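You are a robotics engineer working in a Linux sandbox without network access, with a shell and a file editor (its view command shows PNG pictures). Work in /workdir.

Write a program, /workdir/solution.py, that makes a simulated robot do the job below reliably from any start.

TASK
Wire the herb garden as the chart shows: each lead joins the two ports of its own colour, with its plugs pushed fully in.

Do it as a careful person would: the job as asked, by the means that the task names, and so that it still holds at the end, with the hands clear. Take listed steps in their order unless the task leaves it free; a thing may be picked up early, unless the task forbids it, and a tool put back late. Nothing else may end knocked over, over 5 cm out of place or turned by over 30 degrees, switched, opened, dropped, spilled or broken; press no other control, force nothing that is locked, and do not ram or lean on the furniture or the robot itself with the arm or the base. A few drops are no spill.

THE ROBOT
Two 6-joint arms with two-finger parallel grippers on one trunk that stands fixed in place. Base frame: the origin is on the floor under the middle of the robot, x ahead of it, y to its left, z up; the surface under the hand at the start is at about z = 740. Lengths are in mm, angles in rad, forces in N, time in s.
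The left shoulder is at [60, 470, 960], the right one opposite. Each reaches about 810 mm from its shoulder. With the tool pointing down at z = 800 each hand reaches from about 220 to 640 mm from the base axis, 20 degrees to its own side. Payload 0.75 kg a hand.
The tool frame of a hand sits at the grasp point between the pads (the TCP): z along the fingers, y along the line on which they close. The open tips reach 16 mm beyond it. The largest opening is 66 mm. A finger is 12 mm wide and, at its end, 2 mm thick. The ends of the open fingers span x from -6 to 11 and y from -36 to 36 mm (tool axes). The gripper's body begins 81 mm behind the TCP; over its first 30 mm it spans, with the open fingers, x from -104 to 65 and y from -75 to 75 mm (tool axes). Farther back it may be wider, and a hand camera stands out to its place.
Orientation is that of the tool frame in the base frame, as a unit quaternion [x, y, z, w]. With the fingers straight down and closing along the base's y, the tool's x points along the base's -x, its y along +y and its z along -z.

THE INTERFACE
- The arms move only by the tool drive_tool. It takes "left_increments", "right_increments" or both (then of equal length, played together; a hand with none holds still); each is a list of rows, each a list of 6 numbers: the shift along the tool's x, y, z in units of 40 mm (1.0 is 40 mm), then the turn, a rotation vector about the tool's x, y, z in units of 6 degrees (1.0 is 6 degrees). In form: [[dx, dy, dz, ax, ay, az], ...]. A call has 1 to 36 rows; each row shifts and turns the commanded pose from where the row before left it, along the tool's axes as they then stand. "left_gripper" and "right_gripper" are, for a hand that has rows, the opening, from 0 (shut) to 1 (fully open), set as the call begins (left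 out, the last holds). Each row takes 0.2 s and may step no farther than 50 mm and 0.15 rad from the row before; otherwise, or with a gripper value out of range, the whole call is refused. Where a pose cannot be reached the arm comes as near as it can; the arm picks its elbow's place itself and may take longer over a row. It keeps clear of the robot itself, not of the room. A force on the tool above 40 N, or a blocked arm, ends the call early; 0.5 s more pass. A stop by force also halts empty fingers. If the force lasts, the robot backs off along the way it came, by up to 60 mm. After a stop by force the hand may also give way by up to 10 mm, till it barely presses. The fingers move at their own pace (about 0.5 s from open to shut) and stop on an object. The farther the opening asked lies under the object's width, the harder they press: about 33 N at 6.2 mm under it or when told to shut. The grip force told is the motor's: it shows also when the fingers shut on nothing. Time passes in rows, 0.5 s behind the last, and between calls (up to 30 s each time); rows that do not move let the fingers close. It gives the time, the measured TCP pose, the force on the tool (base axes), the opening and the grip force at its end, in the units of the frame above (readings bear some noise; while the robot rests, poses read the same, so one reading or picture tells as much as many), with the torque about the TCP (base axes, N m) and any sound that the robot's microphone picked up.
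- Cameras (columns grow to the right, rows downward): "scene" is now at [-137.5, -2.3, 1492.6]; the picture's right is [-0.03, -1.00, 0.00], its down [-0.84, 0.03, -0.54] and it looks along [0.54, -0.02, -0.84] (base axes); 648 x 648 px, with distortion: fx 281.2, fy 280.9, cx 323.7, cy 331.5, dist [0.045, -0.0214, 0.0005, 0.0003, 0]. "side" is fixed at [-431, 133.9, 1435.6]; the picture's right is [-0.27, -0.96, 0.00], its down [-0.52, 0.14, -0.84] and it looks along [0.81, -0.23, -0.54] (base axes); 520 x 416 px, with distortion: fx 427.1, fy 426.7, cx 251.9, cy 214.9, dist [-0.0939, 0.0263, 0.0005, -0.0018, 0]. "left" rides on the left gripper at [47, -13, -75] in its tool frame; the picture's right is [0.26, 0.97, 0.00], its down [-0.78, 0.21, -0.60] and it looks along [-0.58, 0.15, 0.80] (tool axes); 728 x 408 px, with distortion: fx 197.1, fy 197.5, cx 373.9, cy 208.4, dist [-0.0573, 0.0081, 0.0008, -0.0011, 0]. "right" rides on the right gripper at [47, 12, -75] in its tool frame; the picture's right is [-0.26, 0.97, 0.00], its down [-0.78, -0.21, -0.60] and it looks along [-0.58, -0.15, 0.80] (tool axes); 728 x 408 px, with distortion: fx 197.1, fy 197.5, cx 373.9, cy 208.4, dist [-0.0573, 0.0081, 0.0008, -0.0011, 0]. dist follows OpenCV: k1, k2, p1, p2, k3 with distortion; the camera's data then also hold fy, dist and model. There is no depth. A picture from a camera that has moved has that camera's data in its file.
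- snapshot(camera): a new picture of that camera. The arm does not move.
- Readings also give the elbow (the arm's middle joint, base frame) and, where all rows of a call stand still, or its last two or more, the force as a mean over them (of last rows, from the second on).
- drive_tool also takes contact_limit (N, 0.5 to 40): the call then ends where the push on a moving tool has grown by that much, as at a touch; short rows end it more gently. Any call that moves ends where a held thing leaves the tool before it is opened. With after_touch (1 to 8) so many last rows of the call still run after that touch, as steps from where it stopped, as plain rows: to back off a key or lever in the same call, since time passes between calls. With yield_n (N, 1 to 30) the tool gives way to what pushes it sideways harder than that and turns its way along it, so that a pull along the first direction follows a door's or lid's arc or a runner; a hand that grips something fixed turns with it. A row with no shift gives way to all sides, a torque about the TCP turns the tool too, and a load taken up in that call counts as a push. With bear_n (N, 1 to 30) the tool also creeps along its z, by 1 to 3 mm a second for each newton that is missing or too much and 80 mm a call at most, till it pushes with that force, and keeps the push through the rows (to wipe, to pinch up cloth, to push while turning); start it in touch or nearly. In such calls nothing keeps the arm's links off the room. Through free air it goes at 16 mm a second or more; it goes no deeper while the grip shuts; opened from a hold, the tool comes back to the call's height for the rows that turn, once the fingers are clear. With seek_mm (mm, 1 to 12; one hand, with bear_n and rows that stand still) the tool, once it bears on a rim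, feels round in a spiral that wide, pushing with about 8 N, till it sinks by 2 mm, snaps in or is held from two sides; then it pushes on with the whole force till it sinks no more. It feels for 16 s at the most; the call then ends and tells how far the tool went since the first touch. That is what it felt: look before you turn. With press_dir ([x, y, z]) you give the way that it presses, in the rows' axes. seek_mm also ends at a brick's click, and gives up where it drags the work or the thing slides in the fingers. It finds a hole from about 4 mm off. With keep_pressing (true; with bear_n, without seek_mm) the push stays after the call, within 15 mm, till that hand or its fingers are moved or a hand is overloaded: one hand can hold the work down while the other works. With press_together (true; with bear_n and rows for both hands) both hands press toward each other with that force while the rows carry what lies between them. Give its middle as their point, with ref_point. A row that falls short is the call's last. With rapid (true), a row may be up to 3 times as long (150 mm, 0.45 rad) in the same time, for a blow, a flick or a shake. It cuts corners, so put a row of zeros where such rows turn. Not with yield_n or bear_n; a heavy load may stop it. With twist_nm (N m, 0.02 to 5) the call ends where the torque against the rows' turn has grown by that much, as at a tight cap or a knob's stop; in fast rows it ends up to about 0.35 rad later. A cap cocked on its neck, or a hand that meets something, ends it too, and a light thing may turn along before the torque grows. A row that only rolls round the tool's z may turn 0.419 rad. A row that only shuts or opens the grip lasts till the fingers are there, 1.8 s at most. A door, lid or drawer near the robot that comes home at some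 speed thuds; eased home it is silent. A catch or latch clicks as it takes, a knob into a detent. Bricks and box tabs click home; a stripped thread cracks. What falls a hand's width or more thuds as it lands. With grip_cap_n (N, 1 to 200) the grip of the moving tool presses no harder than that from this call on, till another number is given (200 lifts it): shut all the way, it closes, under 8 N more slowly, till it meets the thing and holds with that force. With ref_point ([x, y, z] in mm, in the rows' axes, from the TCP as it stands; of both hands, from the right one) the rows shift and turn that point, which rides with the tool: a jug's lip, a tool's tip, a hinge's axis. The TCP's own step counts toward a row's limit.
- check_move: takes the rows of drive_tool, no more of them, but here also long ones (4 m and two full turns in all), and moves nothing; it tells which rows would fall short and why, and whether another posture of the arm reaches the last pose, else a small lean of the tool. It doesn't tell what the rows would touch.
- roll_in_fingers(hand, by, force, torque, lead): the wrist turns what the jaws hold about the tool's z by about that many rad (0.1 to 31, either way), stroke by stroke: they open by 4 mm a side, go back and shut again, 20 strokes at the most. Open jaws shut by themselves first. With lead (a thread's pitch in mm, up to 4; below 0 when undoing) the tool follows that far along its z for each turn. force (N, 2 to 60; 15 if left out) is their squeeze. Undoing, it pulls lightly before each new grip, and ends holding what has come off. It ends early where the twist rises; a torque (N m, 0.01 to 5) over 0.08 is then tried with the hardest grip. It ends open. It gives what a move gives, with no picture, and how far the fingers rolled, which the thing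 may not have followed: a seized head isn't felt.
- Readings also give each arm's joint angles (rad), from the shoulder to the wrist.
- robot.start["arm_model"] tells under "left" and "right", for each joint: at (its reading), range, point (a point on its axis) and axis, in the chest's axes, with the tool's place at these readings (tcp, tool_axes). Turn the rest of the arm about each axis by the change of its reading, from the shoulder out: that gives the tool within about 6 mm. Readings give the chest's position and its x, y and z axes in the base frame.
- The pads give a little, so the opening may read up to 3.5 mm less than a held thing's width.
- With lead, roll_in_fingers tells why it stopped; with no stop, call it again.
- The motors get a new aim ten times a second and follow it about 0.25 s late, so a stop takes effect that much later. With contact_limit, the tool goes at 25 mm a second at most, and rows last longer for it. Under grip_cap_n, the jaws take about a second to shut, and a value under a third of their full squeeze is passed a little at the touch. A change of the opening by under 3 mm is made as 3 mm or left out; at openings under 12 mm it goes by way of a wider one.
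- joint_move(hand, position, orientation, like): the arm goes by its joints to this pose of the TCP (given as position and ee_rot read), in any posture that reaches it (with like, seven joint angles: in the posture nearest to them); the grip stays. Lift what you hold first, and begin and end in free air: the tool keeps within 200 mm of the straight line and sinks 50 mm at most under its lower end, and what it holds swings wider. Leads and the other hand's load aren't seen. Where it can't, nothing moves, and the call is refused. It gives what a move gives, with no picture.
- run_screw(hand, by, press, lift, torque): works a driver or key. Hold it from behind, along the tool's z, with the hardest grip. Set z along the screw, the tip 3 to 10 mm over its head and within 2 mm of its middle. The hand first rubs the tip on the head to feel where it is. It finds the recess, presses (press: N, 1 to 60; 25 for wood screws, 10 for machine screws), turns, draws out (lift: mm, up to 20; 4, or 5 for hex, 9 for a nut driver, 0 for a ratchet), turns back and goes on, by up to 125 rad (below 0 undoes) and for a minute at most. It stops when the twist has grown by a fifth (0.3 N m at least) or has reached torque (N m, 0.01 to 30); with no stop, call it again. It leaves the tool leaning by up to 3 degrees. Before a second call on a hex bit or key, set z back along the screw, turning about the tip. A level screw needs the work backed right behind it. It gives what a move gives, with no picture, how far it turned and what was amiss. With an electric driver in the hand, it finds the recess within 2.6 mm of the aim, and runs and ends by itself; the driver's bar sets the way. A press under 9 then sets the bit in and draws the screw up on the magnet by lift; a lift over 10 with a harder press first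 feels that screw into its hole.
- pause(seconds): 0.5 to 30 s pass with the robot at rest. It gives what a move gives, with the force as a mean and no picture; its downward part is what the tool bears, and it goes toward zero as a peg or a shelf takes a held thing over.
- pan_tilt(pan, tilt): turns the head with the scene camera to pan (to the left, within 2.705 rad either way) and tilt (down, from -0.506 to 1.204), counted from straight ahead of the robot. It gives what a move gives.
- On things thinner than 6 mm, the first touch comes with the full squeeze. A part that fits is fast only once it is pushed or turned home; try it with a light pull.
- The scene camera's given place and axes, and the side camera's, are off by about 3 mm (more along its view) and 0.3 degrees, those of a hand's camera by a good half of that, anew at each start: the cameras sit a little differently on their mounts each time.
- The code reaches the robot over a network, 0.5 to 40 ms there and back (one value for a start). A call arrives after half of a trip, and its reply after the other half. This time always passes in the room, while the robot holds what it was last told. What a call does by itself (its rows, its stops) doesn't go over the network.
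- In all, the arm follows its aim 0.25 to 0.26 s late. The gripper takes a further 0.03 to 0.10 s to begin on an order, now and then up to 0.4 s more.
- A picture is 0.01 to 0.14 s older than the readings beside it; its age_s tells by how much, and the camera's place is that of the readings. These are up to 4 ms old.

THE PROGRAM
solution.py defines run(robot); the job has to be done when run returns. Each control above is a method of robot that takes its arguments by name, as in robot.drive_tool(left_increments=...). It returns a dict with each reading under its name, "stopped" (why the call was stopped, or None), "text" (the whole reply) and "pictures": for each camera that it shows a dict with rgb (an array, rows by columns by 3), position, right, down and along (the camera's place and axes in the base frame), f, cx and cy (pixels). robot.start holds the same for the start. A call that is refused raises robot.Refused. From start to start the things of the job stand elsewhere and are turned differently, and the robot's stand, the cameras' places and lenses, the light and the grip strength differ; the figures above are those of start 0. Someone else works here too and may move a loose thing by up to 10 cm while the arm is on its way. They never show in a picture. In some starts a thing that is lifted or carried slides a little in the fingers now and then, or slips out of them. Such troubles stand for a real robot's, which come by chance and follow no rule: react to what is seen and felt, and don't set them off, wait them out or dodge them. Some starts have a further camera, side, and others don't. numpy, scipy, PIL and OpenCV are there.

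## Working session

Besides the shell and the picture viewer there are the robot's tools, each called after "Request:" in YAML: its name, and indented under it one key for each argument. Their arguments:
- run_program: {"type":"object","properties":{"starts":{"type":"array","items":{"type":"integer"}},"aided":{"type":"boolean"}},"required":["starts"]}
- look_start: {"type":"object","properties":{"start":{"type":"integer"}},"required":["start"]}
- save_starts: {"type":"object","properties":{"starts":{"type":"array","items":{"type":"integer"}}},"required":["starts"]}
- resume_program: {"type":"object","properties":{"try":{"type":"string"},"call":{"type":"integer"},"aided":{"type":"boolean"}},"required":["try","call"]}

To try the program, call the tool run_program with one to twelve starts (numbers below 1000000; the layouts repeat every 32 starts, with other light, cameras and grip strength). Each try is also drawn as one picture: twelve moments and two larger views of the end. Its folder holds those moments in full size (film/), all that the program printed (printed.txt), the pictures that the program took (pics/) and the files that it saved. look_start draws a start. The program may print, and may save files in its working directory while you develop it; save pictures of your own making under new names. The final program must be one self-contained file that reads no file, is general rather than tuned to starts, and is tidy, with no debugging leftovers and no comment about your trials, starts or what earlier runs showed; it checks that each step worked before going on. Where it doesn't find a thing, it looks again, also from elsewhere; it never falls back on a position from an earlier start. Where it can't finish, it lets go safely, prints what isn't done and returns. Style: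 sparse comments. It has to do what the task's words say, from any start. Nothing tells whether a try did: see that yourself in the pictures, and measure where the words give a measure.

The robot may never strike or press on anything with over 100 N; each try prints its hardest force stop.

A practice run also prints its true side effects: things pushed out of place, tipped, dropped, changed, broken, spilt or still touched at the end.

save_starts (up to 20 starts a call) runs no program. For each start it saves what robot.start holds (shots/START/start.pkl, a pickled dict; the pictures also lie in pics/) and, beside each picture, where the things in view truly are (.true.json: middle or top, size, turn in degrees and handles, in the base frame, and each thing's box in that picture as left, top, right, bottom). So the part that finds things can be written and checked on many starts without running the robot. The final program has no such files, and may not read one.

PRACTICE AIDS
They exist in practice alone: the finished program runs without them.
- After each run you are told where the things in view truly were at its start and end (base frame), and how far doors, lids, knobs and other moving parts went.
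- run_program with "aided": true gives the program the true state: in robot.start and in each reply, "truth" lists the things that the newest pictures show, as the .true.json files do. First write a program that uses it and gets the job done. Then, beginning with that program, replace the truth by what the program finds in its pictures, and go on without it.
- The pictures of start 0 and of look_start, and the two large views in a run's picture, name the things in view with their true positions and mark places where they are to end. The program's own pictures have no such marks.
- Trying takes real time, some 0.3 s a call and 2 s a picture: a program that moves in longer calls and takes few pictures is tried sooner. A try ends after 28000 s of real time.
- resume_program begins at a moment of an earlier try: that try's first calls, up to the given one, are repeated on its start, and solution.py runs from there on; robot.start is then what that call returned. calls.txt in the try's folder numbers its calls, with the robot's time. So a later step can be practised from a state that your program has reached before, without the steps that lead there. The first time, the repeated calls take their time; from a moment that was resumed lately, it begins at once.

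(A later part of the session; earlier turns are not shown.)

```bash
cd /workdir/src && cat head.py && cat arm.py
```

```text
"""Wires the herb garden: each lead goes between the two ports of its own colour.

Lengths are in mm. The devices stand in a row along y with their ports facing the robot.
"""
import copy
import itertools
from dataclasses import dataclass

import cv2
import numpy as np
from scipy import ndimage
from scipy.optimize import least_squares, linear_sum_assignment
from scipy.spatial.transform import Rotation

TABLE_Z = 740.0
PORT_Z = TABLE_Z + 42
RING_R = 10.4
BODY_R, BODY_HALF, PIN_LENGTH = 7.0, 14.0, 30.0
TIP = BODY_HALF + PIN_LENGTH
X, Y, Z = np.eye(3)
norm = np.linalg.norm


def unit(v):
    return v / norm(v, axis=-1, keepdims=True)


def turn(vector):
    return cv2.Rodrigues(np.asarray(vector, float))[0]


def turn_vector(R):
    return Rotation.from_matrix(R).as_rotvec()


def heading(yaw):
    return np.stack([np.cos(yaw), np.sin(yaw), 0 * yaw], -1)


def orient(yaw, tilt, roll=0.0):
    """Tool axes for a level plug pointing along yaw: the fingers lean by tilt toward
    its pin and are rolled round it."""
    return turn(Z * yaw) @ turn(X * roll) @ turn(Y * (np.pi - tilt))


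def grid(xs, ys, zs):
    return np.stack(np.broadcast_arrays(xs, ys, zs), -1).astype(float)


# ---------------------------------------------------------------- arms

JOINT_LOW = np.array([-2.9, -1.7, 0.45, -2.9, 0.05, -2.9])
JOINT_HIGH = np.array([2.9, 1.19, 3.0, 2.9, 2.1, 2.9])
COMPLIANCE = np.array([5.2, 3.6, 3.0, 10, 5, 10]) * 1e-6  # rad per N mm
FULL_OPENING = 66.0


class Arm:
    """One arm, with its kinematics and the pose that it was last told."""

    def __init__(self, robot, name):
        self.robot, self.name = robot, name
        model = robot.start['arm_model'][name]
        points = np.array(model['point'])
        upper, fore, hand = points[3] - points[1], points[5] - points[3], model['tcp'] - points[5]
        self.shoulder = robot.start['chest position'] + points[1]
        self.links = norm(upper), norm(fore), norm(hand)
        self.crank = model['at'][3] - np.arccos(unit(upper) @ unit(fore))
        self.sense, self.learnt = np.zeros(6), np.zeros((2, 6))
        self.snapped = False
        self.read(robot.start)
        self.aim = self.p, self.R

    def fk(self, q):
        waist = turn(Z * q[0])
        fore = waist @ turn(Y * (q[1] + q[2]))
        R = fore @ turn(Z * q[3]) @ turn(Y * q[4]) @ turn(Z * q[5])
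        upper = waist @ turn(Y * (q[1] + self.crank))
        return self.shoulder + np.c_[upper[:, 2], fore[:, 2], R[:, 2]] @ self.links, R

    def ik(self, p, R):
        upper, fore, hand = self.links
        w = p - hand * R[:, 2] - self.shoulder
        bend = np.arccos(np.clip((w @ w - upper ** 2 - fore ** 2) / (2 * upper * fore), -1, 1))
        lean = (np.arctan2(np.hypot(w[0], w[1]), w[2])
                - np.arctan2(fore * np.sin(bend), upper + fore * np.cos(bend)))
        waist = np.arctan2(w[1], w[0])
        M = (turn(Z * waist) @ turn(Y * (lean + bend))).T @ R
        return np.array([waist, lean - self.crank, bend + self.crank, np.arctan2(M[1, 2], M[0, 2]),
                         np.arccos(np.clip(M[2, 2], -1, 1)), np.arctan2(M[2, 1], -M[2, 0])])

    def read(self, reply):
        self.p = np.array(reply[self.name + '_position'], float)
        self.R = Rotation.from_quat(reply[self.name + '_ee_rot']).as_matrix()
        self.q = self.ik(self.p, self.R)
        self.joints = list(reply[self.name + '_joint angles'])
        self.force = np.array(reply[self.name + '_force'], float)
        self.opening = reply[self.name + '_opening']
        self.snapped |= 'snap' in str(reply.get('heard'))
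        self.reply = reply  #D

    def jacobian(self, q, point):
        """How a point, given in tool axes, moves with each joint."""
        places = [p + R @ point for p, R in map(self.fk, q + 1e-4 * np.eye(7, 6))]
        return (np.array(places[:6]) - places[6]).T / 1e-4

    def lead(self, q):
        """How far each joint's aim must lie from q to make up for its sag and friction."""
        fore = np.sin(q[1] + q[2])
        hand = self.fk(q)[1][:, 2] @ heading(q[0])
        weight = 0.6 * np.sin(q[1] + self.crank) + 0.4 * fore + 0.15 * hand
        sag = np.array([0, -3 - 29.5 * weight, -0.5 - 6.3 * fore, 0, 1 - 4 * hand, 0])
        friction = np.array([3.5, 12 + 11.5 * weight, 7.5, 4, 4.5, 3])
        back, forth = self.learnt
        return (sag + self.sense * friction) / 1e3 + (forth + back + self.sense * (forth - back)) / 2

    def send(self, poses, still=0, opening=None):
        """Commands these poses in turn. False if the move was cut short."""
        rows = []
        for p, R in poses:
            p0, R0 = self.aim
            spin = turn_vector(R0.T @ R)
            n = int(max(norm(p - p0) / 48, norm(spin) / 0.145)) + 1
            for k in range(n):
                shift = (R0 @ turn(spin * k / n)).T @ (p - p0) / n
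                rows.append([*(shift / 40), *(np.degrees(spin / n) / 6)])
            self.aim = p, R
        rows += [[0.0] * 6] * still
        options = {} if opening is None else {self.name + '_gripper': opening / FULL_OPENING}
        for i in range(0, len(rows), 36):
            reply = self.robot.drive_tool(**{self.name + '_increments': rows[i:i + 36]}, **options)
            self.read(reply)
            if reply['stopped'] or 'out of reach' in reply['text']:
                note('   CUT', self.name, reply['stopped'], [l for l in reply['text'].split('\n') if 'reach' in l])  #D
                self.resync()
                return False
        return True

    def follow(self, path, load=0.0, learn=False, **options):
        """Follows joint positions. With learn, what the big joints fall short by corrects later leads."""
        before, run, poses = self.q, np.zeros(6), []
        for q in path:
            sense = np.where(abs(q - before) > 3e-4, np.sign(q - before), self.sense)
            run = run * (sense == self.sense) + abs(q - before)
            before, self.sense = q, sense
            poses.append(self.fk(q + self.lead(q) + load))
        if not self.send(poses, **options):
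            return False
        if learn:
            for joint in np.flatnonzero(run[:3] > 0.012):
                short = np.clip(path[-1][joint] - self.q[joint], -0.012, 0.012)
                self.learnt[int(self.sense[joint] > 0), joint] += 0.3 * short
            note('        track', self.p - self.fk(path[-1])[0], self.learnt[:, :3].ravel() * 1e3, self.force)  #D
        return True

    def line(self, p, R, step=20.0, learn=True, **options):
        spin = turn_vector(R @ self.R.T)
        n = int(max(norm(p - self.p) / step, norm(spin) / 0.1)) + 1
        return self.follow([self.ik(self.p + t * (p - self.p), turn(spin * t) @ self.R)
                            for t in np.arange(1, n + 1) / n], learn=learn, **options)

    def travel(self, p, R, **options):
        """A long move: the wrist joints turn evenly while the hand keeps to the straight line."""
        goal = self.ik(p, R)
        n = int(max(norm(p - self.p) / 38, abs(goal - self.q).max() / 0.09)) + 1
        path = []
        for t in np.arange(1, n + 1) / n:
            q, place = self.q + t * (goal - self.q), self.p + t * (p - self.p)
            for _ in range(4):
                J = self.jacobian(q, np.zeros(3))[:, :3]
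                q[:3] += np.linalg.solve(J.T @ J + 900 * np.eye(3), J.T @ (place - self.fk(q)[0]))
                q[:3] = np.clip(q[:3], np.minimum(JOINT_LOW, goal)[:3], np.maximum(JOINT_HIGH, goal)[:3])
            path.append(q)
        return self.follow(path, **options)

    def strain(self, p, R):
        """Zero for an easy posture, more near the limits, infinite out of reach."""
        q = self.ik(p, R)
        wrist = p - self.links[2] * R[:, 2] - self.shoulder
        if (q < JOINT_LOW).any() or (q > JOINT_HIGH).any() or np.hypot(*wrist[:2]) < 100:
            return np.inf
        return 30 * max(q[1] - 1.05, 0) + 40 * max(0.35 - q[4], 0)

    def extension(self, p, R):
        return norm(p - self.links[2] * R[:, 2] - self.shoulder)

    def reaches(self, p, R):
        p0, R0 = self.aim
        row = [*(R0.T @ (p - p0) / 40), *(np.degrees(turn_vector(R0.T @ R)) / 6)]
        return 'short' not in self.robot.check_move(**{self.name + '_increments': [row]})['text']

    def at_ease(self, lift=0.0):
        self.sense = np.array([0, -lift, 0, 0, 0, 0])
        return self.fk(self.q + self.lead(self.q))

    def relax(self, lift=0.0):
        """Takes the load off whatever the hand presses on; lift takes the shoulder's friction off it too."""
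        self.send([self.at_ease(lift)])

    def resync(self):
        """Gives the arm a known aim again, where it stands."""
        p, R = self.aim = self.at_ease()
        try:
            self.read(self.robot.joint_move(hand=self.name, position=p.tolist(), like=self.joints,
                                            orientation=Rotation.from_matrix(R).as_quat().tolist()))
        except self.robot.Refused as refusal:
            note('   REFUSED', refusal)  #D
            self.aim = self.p, self.R

    def grip(self, opening):
        self.send([], still=2, opening=opening)

    def touch_down(self, p, R, up, depth):
        """Goes to p and on against up, till the hand rests on something."""
        lag = None
        for drop in np.arange(0, depth + 1, 3.0):
            if not self.line(p - up * drop, R, 3, learn=False):
                break
            short = (self.p - p) @ up + drop
            note('        down', drop, short, self.force)  #D
            lag = np.clip(short, -1, 1) if lag is None else lag
            if short - lag > 2.8 or self.force @ up > 15:
                break
        self.relax(0.5)

    def push(self, pivot, R, force, advance, sway=0.0):
        """Goes on along x from where the hand is, bearing force on the pivot and swaying round it."""
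        point = self.R.T @ (pivot - self.p)
        leans = [(0, 0, 1), (0, 1, 0), (0, 0, -1), (0, -1, 0)] * 2 if sway else []
        leans = np.array(leans + [(0, 0, 0)] * (1 + int(advance / 3)))
        path = []
        for k, lean in enumerate(leans, 1):
            axes = turn(sway * lean) @ R
            path.append(self.ik(pivot + X * advance * k / len(leans) - axes @ point, axes))
        return self.follow(path, COMPLIANCE * force * self.jacobian(self.q, point)[0])
```

```bash
cd /workdir/src && cat vis.py
```

```text
# ---------------------------------------------------------------- pictures

# Hue and its spread in degrees, for the rings round the ports.
HUE = {'red': (0, 14), 'orange': (25, 11), 'yellow': (51, 13), 'green': (130, 40), 'blue': (220, 35)}
# Log colour ratios (red/green + i green/blue) of the leads, relative to the wooden top.
TINT = {'red': 0.85 - 0.16j, 'orange': 0.40 + 0.44j, 'yellow': 0.02 + 0.72j,
        'green': -0.66 + 0.25j, 'blue': -0.48 - 0.82j}
WOOD = 0.13 + 0.27j


def tint(rgb):
    logs = np.log(rgb + 10)
    return logs[..., 0] - logs[..., 1] + 1j * (logs[..., 1] - logs[..., 2])


def chroma(rgb):
    r, g, b = np.moveaxis(rgb, -1, 0)
    return r - (g + b) / 2 + 0.866j * (g - b)


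def hue_error(c, colour):
    return np.degrees(np.angle(c * np.exp(-1j * np.radians(HUE[colour][0])))) / HUE[colour][1]


def hue_score(rgb, colour):
    c = chroma(rgb) / (rgb.mean(-1) + 40)
    return (abs(c) * np.exp(-0.5 * hue_error(c, colour) ** 2)).astype(np.float32)


class View:
    """A picture with its camera."""

    def __init__(self, picture, wood=WOOD):
        self.rgb = np.asarray(picture['rgb'], np.float32)
        self.f = np.array([picture['f'], picture.get('fy', picture['f'])], float)
        self.centre = np.array([picture['cx'], picture['cy']], float)
        self.dist = np.array(picture.get('dist', np.zeros(5)), float)
        self.p = np.array(picture['position'], float)
        axes = np.array([picture[k] for k in ('right', 'down', 'along')], float)
        self.R = Rotation.from_matrix(axes.T).as_matrix()
        self.wood, self.masks = wood, {}

    def in_frame(self, p, R):
        other = copy.copy(self)
        other.p, other.R = R.T @ (self.p - p), R.T @ self.R
        return other

    def project(self, points):
        P = (points - self.p) @ self.R
        depth = np.maximum(P[..., 2], 1e-3)
        x, y = P[..., 0] / depth, P[..., 1] / depth
        k1, k2, p1, p2, k3 = self.dist
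        r2 = x * x + y * y
        gain = 1 + r2 * (k1 + r2 * (k2 + r2 * k3))
        uv = np.stack([x * gain + 2 * p1 * x * y + p2 * (r2 + 2 * x * x),
                       y * gain + p1 * (r2 + 2 * y * y) + 2 * p2 * x * y], -1) * self.f + self.centre
        uv[r2 > 7] = -1e4
        return uv

    def rays(self, uv):
        K = np.array([[self.f[0], 0, self.centre[0]], [0, self.f[1], self.centre[1]], [0, 0, 1]])
        flat = cv2.undistortPointsIter(uv.reshape(-1, 1, 2), K, self.dist, None, None, (3, 40, 1e-7))
        return np.c_[flat.reshape(-1, 2), np.ones(len(uv))] @ self.R.T

    def sample(self, uv, image=None):
        image = self.rgb if image is None else image
        flat = uv.reshape(-1, 2).astype(np.float32)
        sheet = np.resize(flat, (len(flat) // 1024 + 1, 1024, 2))
        out = cv2.remap(image, sheet, None, cv2.INTER_LINEAR).reshape((-1,) + image.shape[2:])
        return out[:len(flat)].reshape(uv.shape[:-1] + image.shape[2:])

    def at(self, points, image=None):
        return self.sample(self.project(points), image)

    def balance(self, face):
        """Measures this camera's colour cast on the table in front of the devices."""
        rgb = self.at(grid(np.linspace(face - 230, face - 20, 40)[:, None],
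                           np.linspace(-600, 500, 220), TABLE_Z))
        z = tint(rgb)
        z = z[(rgb.mean(-1) > 70) & (abs(z - WOOD) < 0.25)]
        if len(z) > 100:
            self.wood, self.masks = np.median(z.real) + 1j * np.median(z.imag), {}
        return self.wood

    def mask(self, colour, strict=True):
        """How much each pixel looks like the lead of this colour, from 0 to 1."""
        low = 0.3 if colour != 'blue' else 0.5 if strict else 0.35
        if (colour, low) not in self.masks:
            u = (tint(self.rgb) - self.wood) / TINT[colour]
            spread = 0.33 if colour in ('orange', 'yellow') else 0.5
            self.masks[colour, low] = np.float32(np.clip((u.real - low) / (0.8 - low), 0, 1)
                                                 * np.clip(1.8 - 1.3 * abs(np.angle(u)) / spread, 0, 1))
        return self.masks[colour, low]

    def foreign(self, colour):
        """Where leads of other colours are, without the thin fringes that colours have at their edges."""
        others = np.max([self.mask(c) for c in TINT if c != colour], 0)
        return cv2.morphologyEx(np.maximum(others - self.mask(colour), 0), cv2.MORPH_OPEN, np.ones((3, 3)))


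def find_ports(view):
    """The row of coloured rings in a picture from above, as how sure and a list of (colour, place)."""
    xs, ys, dz = np.arange(380, 680, 2.0), np.arange(-760, 620, 2.0), np.arange(-20, 20.1, 2)
    offset = dz + 1j * dz[:, None]
    ring, outside = abs(abs(offset) - RING_R + 1) < 3, abs(abs(offset) - 18) < 2
    kernels = []
    for direction in 1j ** np.arange(4):
        sector = abs(np.angle(offset / direction)) <= np.pi / 4
        kernels.append(ring * sector / (ring * sector).sum() - outside * sector / (outside * sector).sum())
    colours, strength = [], []
    for x in xs:
        strip = view.at(grid(x, ys, PORT_Z + dz[:, None]))
        sides = np.array([chroma(cv2.filter2D(strip, -1, k)[len(dz) // 2]) for k in kernels])
        mean = sides.mean(0)
        ground = cv2.filter2D(strip, -1, outside / outside.sum())[len(dz) // 2]
        plain = np.exp(-(abs(tint(ground) - view.wood + WOOD) / 0.24) ** 4)
        colours.append(mean)
        strength.append(plain * np.maximum((sides * np.exp(-1j * np.angle(mean))).real.min(0), 0))
    colours, strength = np.array(colours), np.array(strength)
    names, best = list(HUE) * 2, (0, 0, [])
    for i in range(2, len(xs) - 2):
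        band = strength[i - 2:i + 3] * np.array([0.9, 0.97, 1, 0.97, 0.9])[:, None]
        row, peaks = band.max(0), []
        for _ in range(len(names) + 2):
            j = row.argmax()
            peaks.append((i - 2 + band[:, j].argmax(), j))
            row[abs(ys - ys[j]) < 32] = 0
        I, J = np.array(peaks).T
        fits = np.array([np.sqrt(strength[I, J]) * np.exp(-hue_error(colours[I, J], n) ** 2 / 8) for n in names])
        chosen = linear_sum_assignment(-fits)
        if fits[chosen].sum() > best[0]:
            face = np.median(xs[I[chosen[1]]])
            best = (fits[chosen].sum(), fits[chosen].min() / np.median(fits[chosen]),
                    [(n, np.array([face, y, PORT_Z])) for n, y in zip(names, ys[J[chosen[1]]])])
    note('ports', best[0], best[1])  #D
    return best[1:]


def search_ring(view, guess, colour, reach):
    """Rough place of a ring of this colour near the guess, or None."""
    step = 0.75
    g, k = np.arange(-reach - 20, reach + 20.1, step), np.arange(-18, 18.1, step)
    points = guess + grid(0, g, g[:, None])
    score = np.minimum(hue_score(view.at(points), colour), 0.25)
    radius, best = np.hypot(k, k[:, None]), (0.05, None)
    for scale in (0.8, 0.87, 0.93, 1, 1.07, 1.15, 1.24):
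        ring = abs(radius - RING_R * scale) < 1.4 * scale
        rest = (abs(radius - 15 * scale) < 1.5) | (radius < 7 * scale)
        match = cv2.filter2D(score, -1, ring / ring.sum() - rest / rest.sum())
        match[np.hypot(g, g[:, None]) > reach] = 0
        i = np.unravel_index(match.argmax(), match.shape)
        if match[i] > best[0]:
            best = match[i], view.p + (points[i] - view.p) / scale
    return best[1]


def fit_ring(view, centre, colour, depth=None):
    """Exact middle of a ring that may be partly hidden, or None."""
    angle = np.linspace(0, 2 * np.pi, 72, endpoint=False)
    spokes, r = grid(0, np.cos(angle), np.sin(angle)), np.arange(5.6, 15.3, 0.2)
    for _ in range(3):
        rgb = view.at(centre + spokes[:, None] * r[:, None])
        ground = (rgb[:, :4].mean(1) + rgb[:, -4:].mean(1)) / 2
        paint = rgb[:, abs(r - RING_R) < 0.9].mean(1)
        u = (paint - ground)[:, None]
        share = ((rgb - ground[:, None]) * u).sum(-1) / ((u * u).sum(-1) + 1e-6)
        good = (hue_score(paint, colour) > 0.08) & (abs(np.c_[share[:, :4], share[:, -4:]]).max(1) < 0.3)
        share = np.clip(share - 0.25, 0, 0.5)
        width = share.sum(1) * 0.4
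        good &= (width > 2.2) & (width < 5)
        if good.sum() < (36 if depth is None else 20):
            return None
        middle = (share * r).sum(1)[good] / share.sum(1)[good]
        rays = view.rays(view.project(centre + spokes[good] * middle[:, None]))

        def misfit(c):
            on_face = view.p + rays * (c[0] - view.p[0]) / rays[:, :1]
            return np.r_[norm(on_face - c, axis=1) - RING_R, 0 if depth is None else (c[0] - depth) / 8]

        centre = least_squares(misfit, centre, loss='soft_l1', f_scale=0.15).x
    note('      ring', centre, good.sum())  #D
    return centre


def plug_score(view, mask, centres, axes):
    """How well plugs with these body centres and pin directions explain the mask."""
    c, a = centres[..., None, None, :], axes[..., None, None, :]
    across = unit(np.cross(a, view.p - c))

    def seen(along, side):
        return view.at(c + a * np.reshape(along, (-1, 1, 1)) + across * np.reshape(side, (-1, 1)), mask)

    body, both = [-11, -4, 4, 11], (-1, -2)
    return (seen(body, [-4.5, 0, 4.5]).mean(both) - 0.7 * seen(body, [-10.5, 10.5]).mean(both)
            + 0.3 * seen([-20, -26, -34], [0]).mean(both) - 0.4 * seen([-28, -36], [-7, 7]).mean(both)
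            - 0.5 * seen([21, 27, 34], [-8, -4, 0, 4, 8]).max(-1).mean(-1))


def find_lying(view, mask, xs, ys, z, expected=0.0, trust=0.0):
    """Plugs that lie in this area, as (score, body centre, yaw), best first."""
    def best(c, span, yaws):
        g = np.linspace(-span, span, 7)
        centres = c + grid(g[:, None], g, 0).reshape(-1, 1, 3)
        score = plug_score(view, mask, centres, heading(yaws)) + trust * (np.cos(yaws - expected) - 1)
        i, j = np.unravel_index(score.argmax(), score.shape)
        return score[i, j], centres[i, 0], yaws[j]

    places = grid(xs[:, None], ys, z)
    blobs = ndimage.gaussian_filter(view.at(places, mask), 5 / (xs[1] - xs[0]))
    found, kept = [], []
    while len(found) < 14 and blobs.max() > 0.15:
        c = places[np.unravel_index(blobs.argmax(), blobs.shape)]
        blobs[norm(places - c, axis=-1) < 18] = 0
        _, c, yaw = best(c, 9, np.arange(24) * np.pi / 12)
        found += [best(c, 4.5, yaw + flip + np.linspace(-0.24, 0.24, 7)) for flip in (0, np.pi)]
    for plug in sorted(found, key=lambda f: -f[0]):
        if all(norm(plug[1] - other[1]) > 25 for other in kept):
            kept.append(plug)
    return kept


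def outline(eye, c, a, n=16):
    """The silhouette of a plug's body seen from eye, as four runs of points."""
    t = (eye - c) @ a
    out = eye - c - t * a
    e = unit(out)
    f = np.cross(a, e)
    graze = np.arccos(min(BODY_R / norm(out), 0.999))
    u = (np.arange(n) + 0.5) / n
    near, far = graze * (2 * u - 1), -graze - u * (2 * np.pi - 2 * graze)
    runs = [(-graze + 0 * u, 2 * u - 1), (far if t > BODY_HALF else near, 1 + 0 * u),
            (graze + 0 * u, 1 - 2 * u), ((far if t < -BODY_HALF else near)[::-1], -1 + 0 * u)]
    return np.array([c + np.outer(along, a) * BODY_HALF
                     + BODY_R * (np.outer(np.cos(angle), e) + np.outer(np.sin(angle), f))
                     for angle, along in runs])


def contour(view, c, a):
    """The silhouette's points, their pixels and the outward normals there."""
    points = outline(view.p, c, a)
    uv = view.project(points)
    normals = unit(np.gradient(uv, axis=1)[..., ::-1] * [1, -1]).reshape(-1, 2)
    uv = uv.reshape(-1, 2)
    return points.reshape(-1, 3), uv, normals * np.sign(((uv - uv.mean(0)) * normals).sum(1))[:, None]


def find_edges(view, mask, uv, normals, reach):
    """Where the mask ends along each normal, and how sharply."""
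    t = np.arange(-reach - 3, reach + 3.01, 0.25)
    lines = uv[:, None] + normals[:, None] * t[:, None]
    total = np.cumsum(view.sample(lines, mask), 1)
    drop = (2 * total[:, 12:-12] - total[:, :-24] - total[:, 24:]) / 12
    rows, j = np.arange(len(uv)), (drop - 0.02 * abs(t[12:-12])).argmax(1)
    rgb = view.sample(lines)[rows[:, None], j[:, None] + 12 + np.arange(-10, 11)]
    rgb = rgb - rgb[:, -1:]
    share = np.clip((rgb * rgb[:, :1]).sum(-1) / ((rgb[:, :1] ** 2).sum(-1) + 1e-6), 0, 1)
    return uv + normals * (t[j + 12] + (share.sum(1) - 10.5) * 0.25)[:, None], drop[rows, j]


def fit_body(view, colour, shape, spread, visible=None, reaches=(6, 4, 2, 2)):
    """Fits shape(x) -> (centre, axis) to the body's edges; gives these and the share that fits."""
    x, mask = np.zeros(len(spread)), view.mask(colour)
    hidden = cv2.dilate(view.foreign(colour), np.ones((5, 5)))
    for reach in reaches:
        c, a = shape(x)
        points, uv, normals = contour(view, c, a)
        edges, sharp = find_edges(view, mask, uv, normals, reach)
        good = (sharp > 0.4) & (view.sample(edges, hidden) < 0.6)
        if visible:
            good &= visible(points - c, a)
        if good.sum() < 14:
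            return None

        def misfit(v):
            model = view.project(outline(view.p, *shape(v))).reshape(-1, 2)
            return np.r_[((model - edges) * normals).sum(1)[good], v / spread]

        fit = least_squares(misfit, x, loss='soft_l1', f_scale=0.3)
        x = fit.x
    return *shape(x), (abs(fit.fun[:good.sum()]) < 0.7).sum() / len(good)


def fit_lying(view, colour, centre, yaw):
    def shape(x):
        return centre + x[:3], unit(heading(yaw + x[3] / 30) + Z * x[4] / 30)

    return fit_body(view, colour, shape, np.array([99, 99, 10, 99, 6]))


def held_axis(pitch):
    return np.stack([-np.cos(pitch), 0 * pitch, np.sin(pitch)], -1)


def fit_held(view, colour, centre, pitch):
    """The plug between the fingers, in tool axes: body centre and pitch; or None."""
    g = np.arange(-12, 12.1, 1.5)
    centres = centre + grid(g[:, None, None], np.arange(-2, 2.1, 1)[:, None], g).reshape(-1, 1, 3)
    pitches = pitch + np.radians(np.arange(-24, 25, 6))
    score = plug_score(view, view.mask(colour) + view.foreign(colour) / 2, centres, held_axis(pitches))
    score -= 0.012 * norm(centres - centre, axis=-1) + 0.3 * abs(pitches - pitch)
    i, j = np.unravel_index(score.argmax(), score.shape)

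    def shape(x):
        return centres[i, 0] + x[:3], held_axis(pitches[j] + x[3] / 30)

    def visible(points, a):
        along, side = points @ a, points[:, 1] * np.sign(view.p[1])
        return ~((side > 2) & (along > -8)) & ~((along < -13) & (abs(side) < 4.5))

    fit = fit_body(view, colour, shape, np.array([8, 2, 6, 10]), visible)
    note('      held fit', score.max(), fit)  #D
    if fit is None or fit[2] < 0.22 or (abs(fit[0] - [5, 0, 12]) > [17, 6, 13]).any():
        return None
    return fit[0], np.arctan2(fit[1][2], -fit[1][0])


def fit_seated(view, colour, mouth):
    """The gap between the face and the body of a plug in this port, or None if there is none."""
    mask = view.mask(colour) + view.foreign(colour) / 2

    def placed(gap, yaw, pitch, y=0.0, z=0.0):
        a = unit(np.array([1, yaw / 30, pitch / 30]))
        return mouth + [0, y, z] - (BODY_HALF + gap) * a, a

    def contrast(guess):
        _, uv, normals = contour(view, *placed(*guess))
        return (view.sample(uv - 1.5 * normals, mask) - view.sample(uv + 1.5 * normals, mask)).mean()

    guess = max(itertools.product(np.arange(0, 27, 1.5), (0, -2, 2, -4, 4), (0, -2, 2)), key=contrast)
    fit = fit_body(view, colour, lambda x: placed(*(np.r_[guess, 0, 0] + x)), np.array([10, 5, 1.5, 0.7, 0.3]),
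                   reaches=(2, 1.5, 1.5))
    note('      seated', guess, contrast(guess), fit)  #D
    if contrast(guess) < 0.3 or fit is None or fit[2] < 0.3:
        return None
    return (mouth - fit[0] - BODY_HALF * fit[1])[0]
```

```bash
cd /workdir/src && cat plan.py && cat dbg.py && cat mk && cat n.sh
```

```text
# ---------------------------------------------------------------- planning

TRAVEL_Z = TABLE_Z + 88
CLEAR_OF_FACE = 125.0
MARGIN = 5.0
PAD_X = 5.0


@dataclass(eq=False)
class Port:
    colour: str
    place: np.ndarray
    filled: bool = False


@dataclass(eq=False)
class Plug:
    colour: str
    centre: np.ndarray
    yaw: float


@dataclass
class Grasp:
    arm: Arm
    tilt: float
    roll: float
    along: float = -3.0
    side: float = 0.0
    opening: float = 25.0

    def pose(self, centre, yaw):
        """The hand round a lying plug, with a fingertip on the table."""
        R = orient(yaw, self.tilt, self.roll)
        tips = grid(np.array([[-1], [11]]), np.array([-1, 1]) * (self.opening / 2 + 1), 16)
        depth = ((tips @ R[2]).min() + BODY_R - PAD_X * R[2, 0]) / R[2, 2]
        return centre + self.along * heading(yaw) - R @ [PAD_X, self.side, depth], R

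    def up(self, yaw):
        return turn(Z * yaw) @ turn(X * self.roll) @ Z


def hand_hull(opening):
    """Points on the outside of the fingers, the gripper's body, its cameras and the wrist."""
    points = [(x, side * (opening / 2 + 2 + 33 * min(k, 1)), 16 - 51 * k)
              for k in np.arange(0, 1.6, 0.125) for side in (-1, 1) for x in (-1 - 9 * k, 11 + 4 * k)]
    for box in (((-20, 20), (-75, 75), (-81, -111)), ((30, 65), (-30, 30), (-62, -100)),
                ((-104,), (-25, 25), (-88, -140)), ((-45, 45), (-45, 45), (-220,))):
        points += itertools.product(*box)
    return np.array(points)


def held_pose(tip, pitch, mouth, roll):
    """The hand's pose that puts a held plug's tip at the mouth, pointing along x."""
    R = orient(0, pitch, roll)
    return mouth - R @ tip, R


def nominal_tip(tilt):
    return np.array([PAD_X, 0, 13]) + (TIP + 3) * held_axis(tilt)


class Planner:
    """Chooses hands and postures, with places as the scene camera sees them."""

    def __init__(self, arms, ports):
        self.arms, self.ports = arms, ports
        self.face = ports[0].place[0]
        self.entries = {}

    def clearance(self, p, R, opening):
        P = p + hand_hull(opening) @ R.T
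        ahead, height = self.face - P[:, 0], P[:, 2] - TABLE_Z
        gaps = [np.maximum(ahead, height - 65), np.maximum(ahead + 8, height - 165), ahead + 25]
        for port in self.ports:
            if port.filled:
                d = P - port.place
                gaps.append(norm(d - np.clip(d[:, :1], -40, 0) * X, axis=1) - BODY_R)
        return np.min(gaps)

    def entry(self, arm, port, tilt):
        """Cost and roll of the best posture in which this hand can push a plug into the port."""
        key = arm.name, port, round(tilt, 3)
        if key not in self.entries:
            options = []
            for roll in np.radians([0, 6, -6, 12, -12, 18, -18, 24, -24]):
                p, R = held_pose(nominal_tip(tilt), tilt, port.place, roll)
                strain = max(arm.strain(p + X * d, R) for d in (-30, 10, PIN_LENGTH + 12))
                if np.isfinite(arm.strain(*self.gate(p, R))):
                    options.append((strain + 12 * abs(roll) + 60 * max(abs(roll) - 0.33, 0), roll))
            self.entries[key] = min(options, default=(np.inf, 0))
        return self.entries[key]

    def gate(self, p, R):
        """A pose from which p is reached in a straight line, and in which the hand may swing freely."""
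        return np.array([min(p[0], self.face - CLEAR_OF_FACE), p[1], max(p[2], TRAVEL_Z)]), R

    def grasp_cost(self, grasp, centre, yaw):
        p, R = grasp.pose(centre, yaw)
        strain = grasp.arm.strain(p, R)
        if not np.isfinite(strain):
            return np.inf
        for q in (p + Y * 10 + X * 6, p - Y * 10 + X * 6, self.gate(p + 60 * grasp.up(yaw), R)[0]):
            if not np.isfinite(grasp.arm.strain(q, R)):
                return np.inf
        gap = self.clearance(p, R, grasp.opening)
        return (0.5 * strain + 22 * abs(grasp.roll) + 0.25 * max(MARGIN + 8 - gap, 0)
                + 100 * max(MARGIN - gap, 0))

    def direct(self, plug, ports):
        """The cheapest way from the table straight into one of these ports: cost, grasp, port, roll."""
        best = 60, None, None, None
        for arm, port, tilt in itertools.product(self.arms, ports, np.radians([30, 25, 37])):
            cost, entry_roll = self.entry(arm, port, tilt)
            cost += 20 * abs(tilt - np.radians(30))
            for roll in np.radians([0, 8, -8, 15, -15]) if cost < best[0] else []:
                grasp = Grasp(arm, tilt, roll)
                total = cost + self.grasp_cost(grasp, plug.centre, plug.yaw)
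                if total < best[0]:
                    best = total, grasp, port, entry_roll
        return best if best[1] else None

    def any_grasp(self, plug):
        """The best grasp that will do for moving a plug on the table."""
        best = 2000, None
        for arm, tilt, roll in itertools.product(self.arms, np.radians([15, 0, 30, -15]),
                                                 np.radians([0, 10, -10, 18, -18, 26, -26, 34, -34])):
            grasp = Grasp(arm, tilt, roll, along=0.0, opening=25.0 if abs(roll) < 0.4 else 22.0)
            cost = self.grasp_cost(grasp, plug.centre, plug.yaw) + 25 * abs(tilt * roll) + 3 * abs(tilt - 0.3)
            if cost < best[0]:
                best = cost, grasp
        return best[1]

    def free_spot(self, view, plug, grasp, ports, avoid=()):
        """Where to lay a held plug so that it can be taken well: a Plug, or None."""
        xs = np.arange(self.face - 220, self.face - 99, 8.0)
        ys = np.arange(-620, 480, 10.0)
        centres = grid(xs[:, None], ys, TABLE_Z + BODY_R).reshape(-1, 1, 3)
        yaws = np.radians(np.arange(-135, 136, 22.5))
        a = heading(yaws)
        busy = np.minimum(3 * np.max([view.mask(c, False) * (0.3 if c == plug.colour else 1) for c in TINT], 0), 1)
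        cost = 0.0
        for along, side in itertools.product(range(-24, 49, 6), range(-24, 25, 6)):
            weight = 1.0 if abs(along) < 19 and abs(side) < 19 else 0.3 if abs(side) < 13 else 0.05
            cost = cost + weight * view.at(centres + along * a + side * np.cross(Z, a) - 3 * Z, busy)
        cost = 4 * cost + norm(centres - plug.centre, axis=-1) / 60 + 1.5 * (1 - a @ heading(plug.yaw))
        cost += np.maximum(centres[..., 0] - self.face + 140, 0) / 12
        cost[(centres + TIP * a)[..., 0] < self.face - 245] = np.inf
        for place in avoid:
            cost[norm(centres[:, 0] - place, axis=-1) < 35] += 20
        ends = [p for p in self.ports if p.colour == plug.colour]
        for end in (p for p in ends if p.filled):
            slack = max(norm(plug.centre - end.place), norm(ends[0].place - ends[1].place) + 170)
            cost[norm(centres[:, 0] - end.place, axis=-1) > slack] = np.inf

        def within(arm, tilt, reach):
            wrist = centres - a * 210 * np.sin(tilt) + Z * 210 * np.cos(tilt)
            return norm(wrist - arm.shoulder, axis=-1) < reach

        cost[~within(grasp.arm, grasp.tilt, 590)] = np.inf
        takers = [arm for arm in self.arms
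                  if any(np.isfinite(self.entry(arm, p, t)[0]) for p in ports for t in np.radians([30, 37]))]
        cost += 40 * ~np.any([within(arm, np.radians(33), 575) for arm in takers or self.arms], 0)
        cost += np.min([norm(centres - p.place, axis=-1) for p in ports], 0) / 100
        level = Grasp(grasp.arm, grasp.tilt, 0.0, grasp.along)
        best = np.inf, None
        for k in np.argsort(cost, axis=None)[:250]:
            i, j = np.unravel_index(k, cost.shape)
            if cost[i, j] >= best[0]:
                break
            spot = Plug(plug.colour, centres[i, 0], yaws[j])
            total = cost[i, j] + 0.3 * self.grasp_cost(level, spot.centre, spot.yaw)
            if total < best[0]:
                onward = self.direct(spot, ports)
                total += 0.5 * onward[0] if onward else 50
            if total < best[0]:
                best = total, spot
        note('   spot', best)  #D
        return best[1]
import pickle as _pickle
np.set_printoptions(precision=1, suppress=True, linewidth=200)
_notes = None
def note(*a):
    global _notes
    if _notes is None: _notes = open('notes.txt', 'w')
    print(*[('%.2f' % x if isinstance(x, (float, np.floating)) else x) for x in a], file=_notes, flush=True)
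class Rec:
    def __init__(s, robot):
        s.r = robot; s.start = robot.start; s.Refused = robot.Refused; s.f = open('log.pkl', 'wb'); s.n = 0; s.truth = robot.start.get('truth', []); s.dump('start', {}, robot.start)
    def dump(s, name, k, r):
        r = dict(r)
        r['pictures'] = {c: {**p, 'rgb': cv2.imencode('.png', np.asarray(p['rgb']))[1]} for c, p in r.get('pictures', {}).items()}
        _pickle.dump((name, k, r), s.f); s.f.flush()
    def __getattr__(s, name):
        def f(**k):
            r = getattr(s.r, name)(**k); s.n += 1; s.dump(name, k, r)
            if name == 'snapshot': s.truth = r.get('truth', [])
            return r
        return f
cd /workdir/src; python3 build.py head.py vis.py arm.py plan.py job.py "$@"; python3 -m py_compile ../solution.py
#!/bin/bash
# usage: n.sh RUN [grep pattern]
sed -e 's/array//g; s/np.float64//g; s/stopped in row \([0-9]*\) ([a-z]* hand): the force on the tool passed its limit at \([0-9]*\) N.*/FSTOP\1/; s/Plug(colour=//; s/\(\.[0-9][0-9]\)[0-9]*/\1/g; s/[()]//g; s/  */ /g; s/\[ /[/g' /workdir/runs/$1_*/notes.txt | grep -E "${2:-.}" | cut -c1-${W:-170}
```

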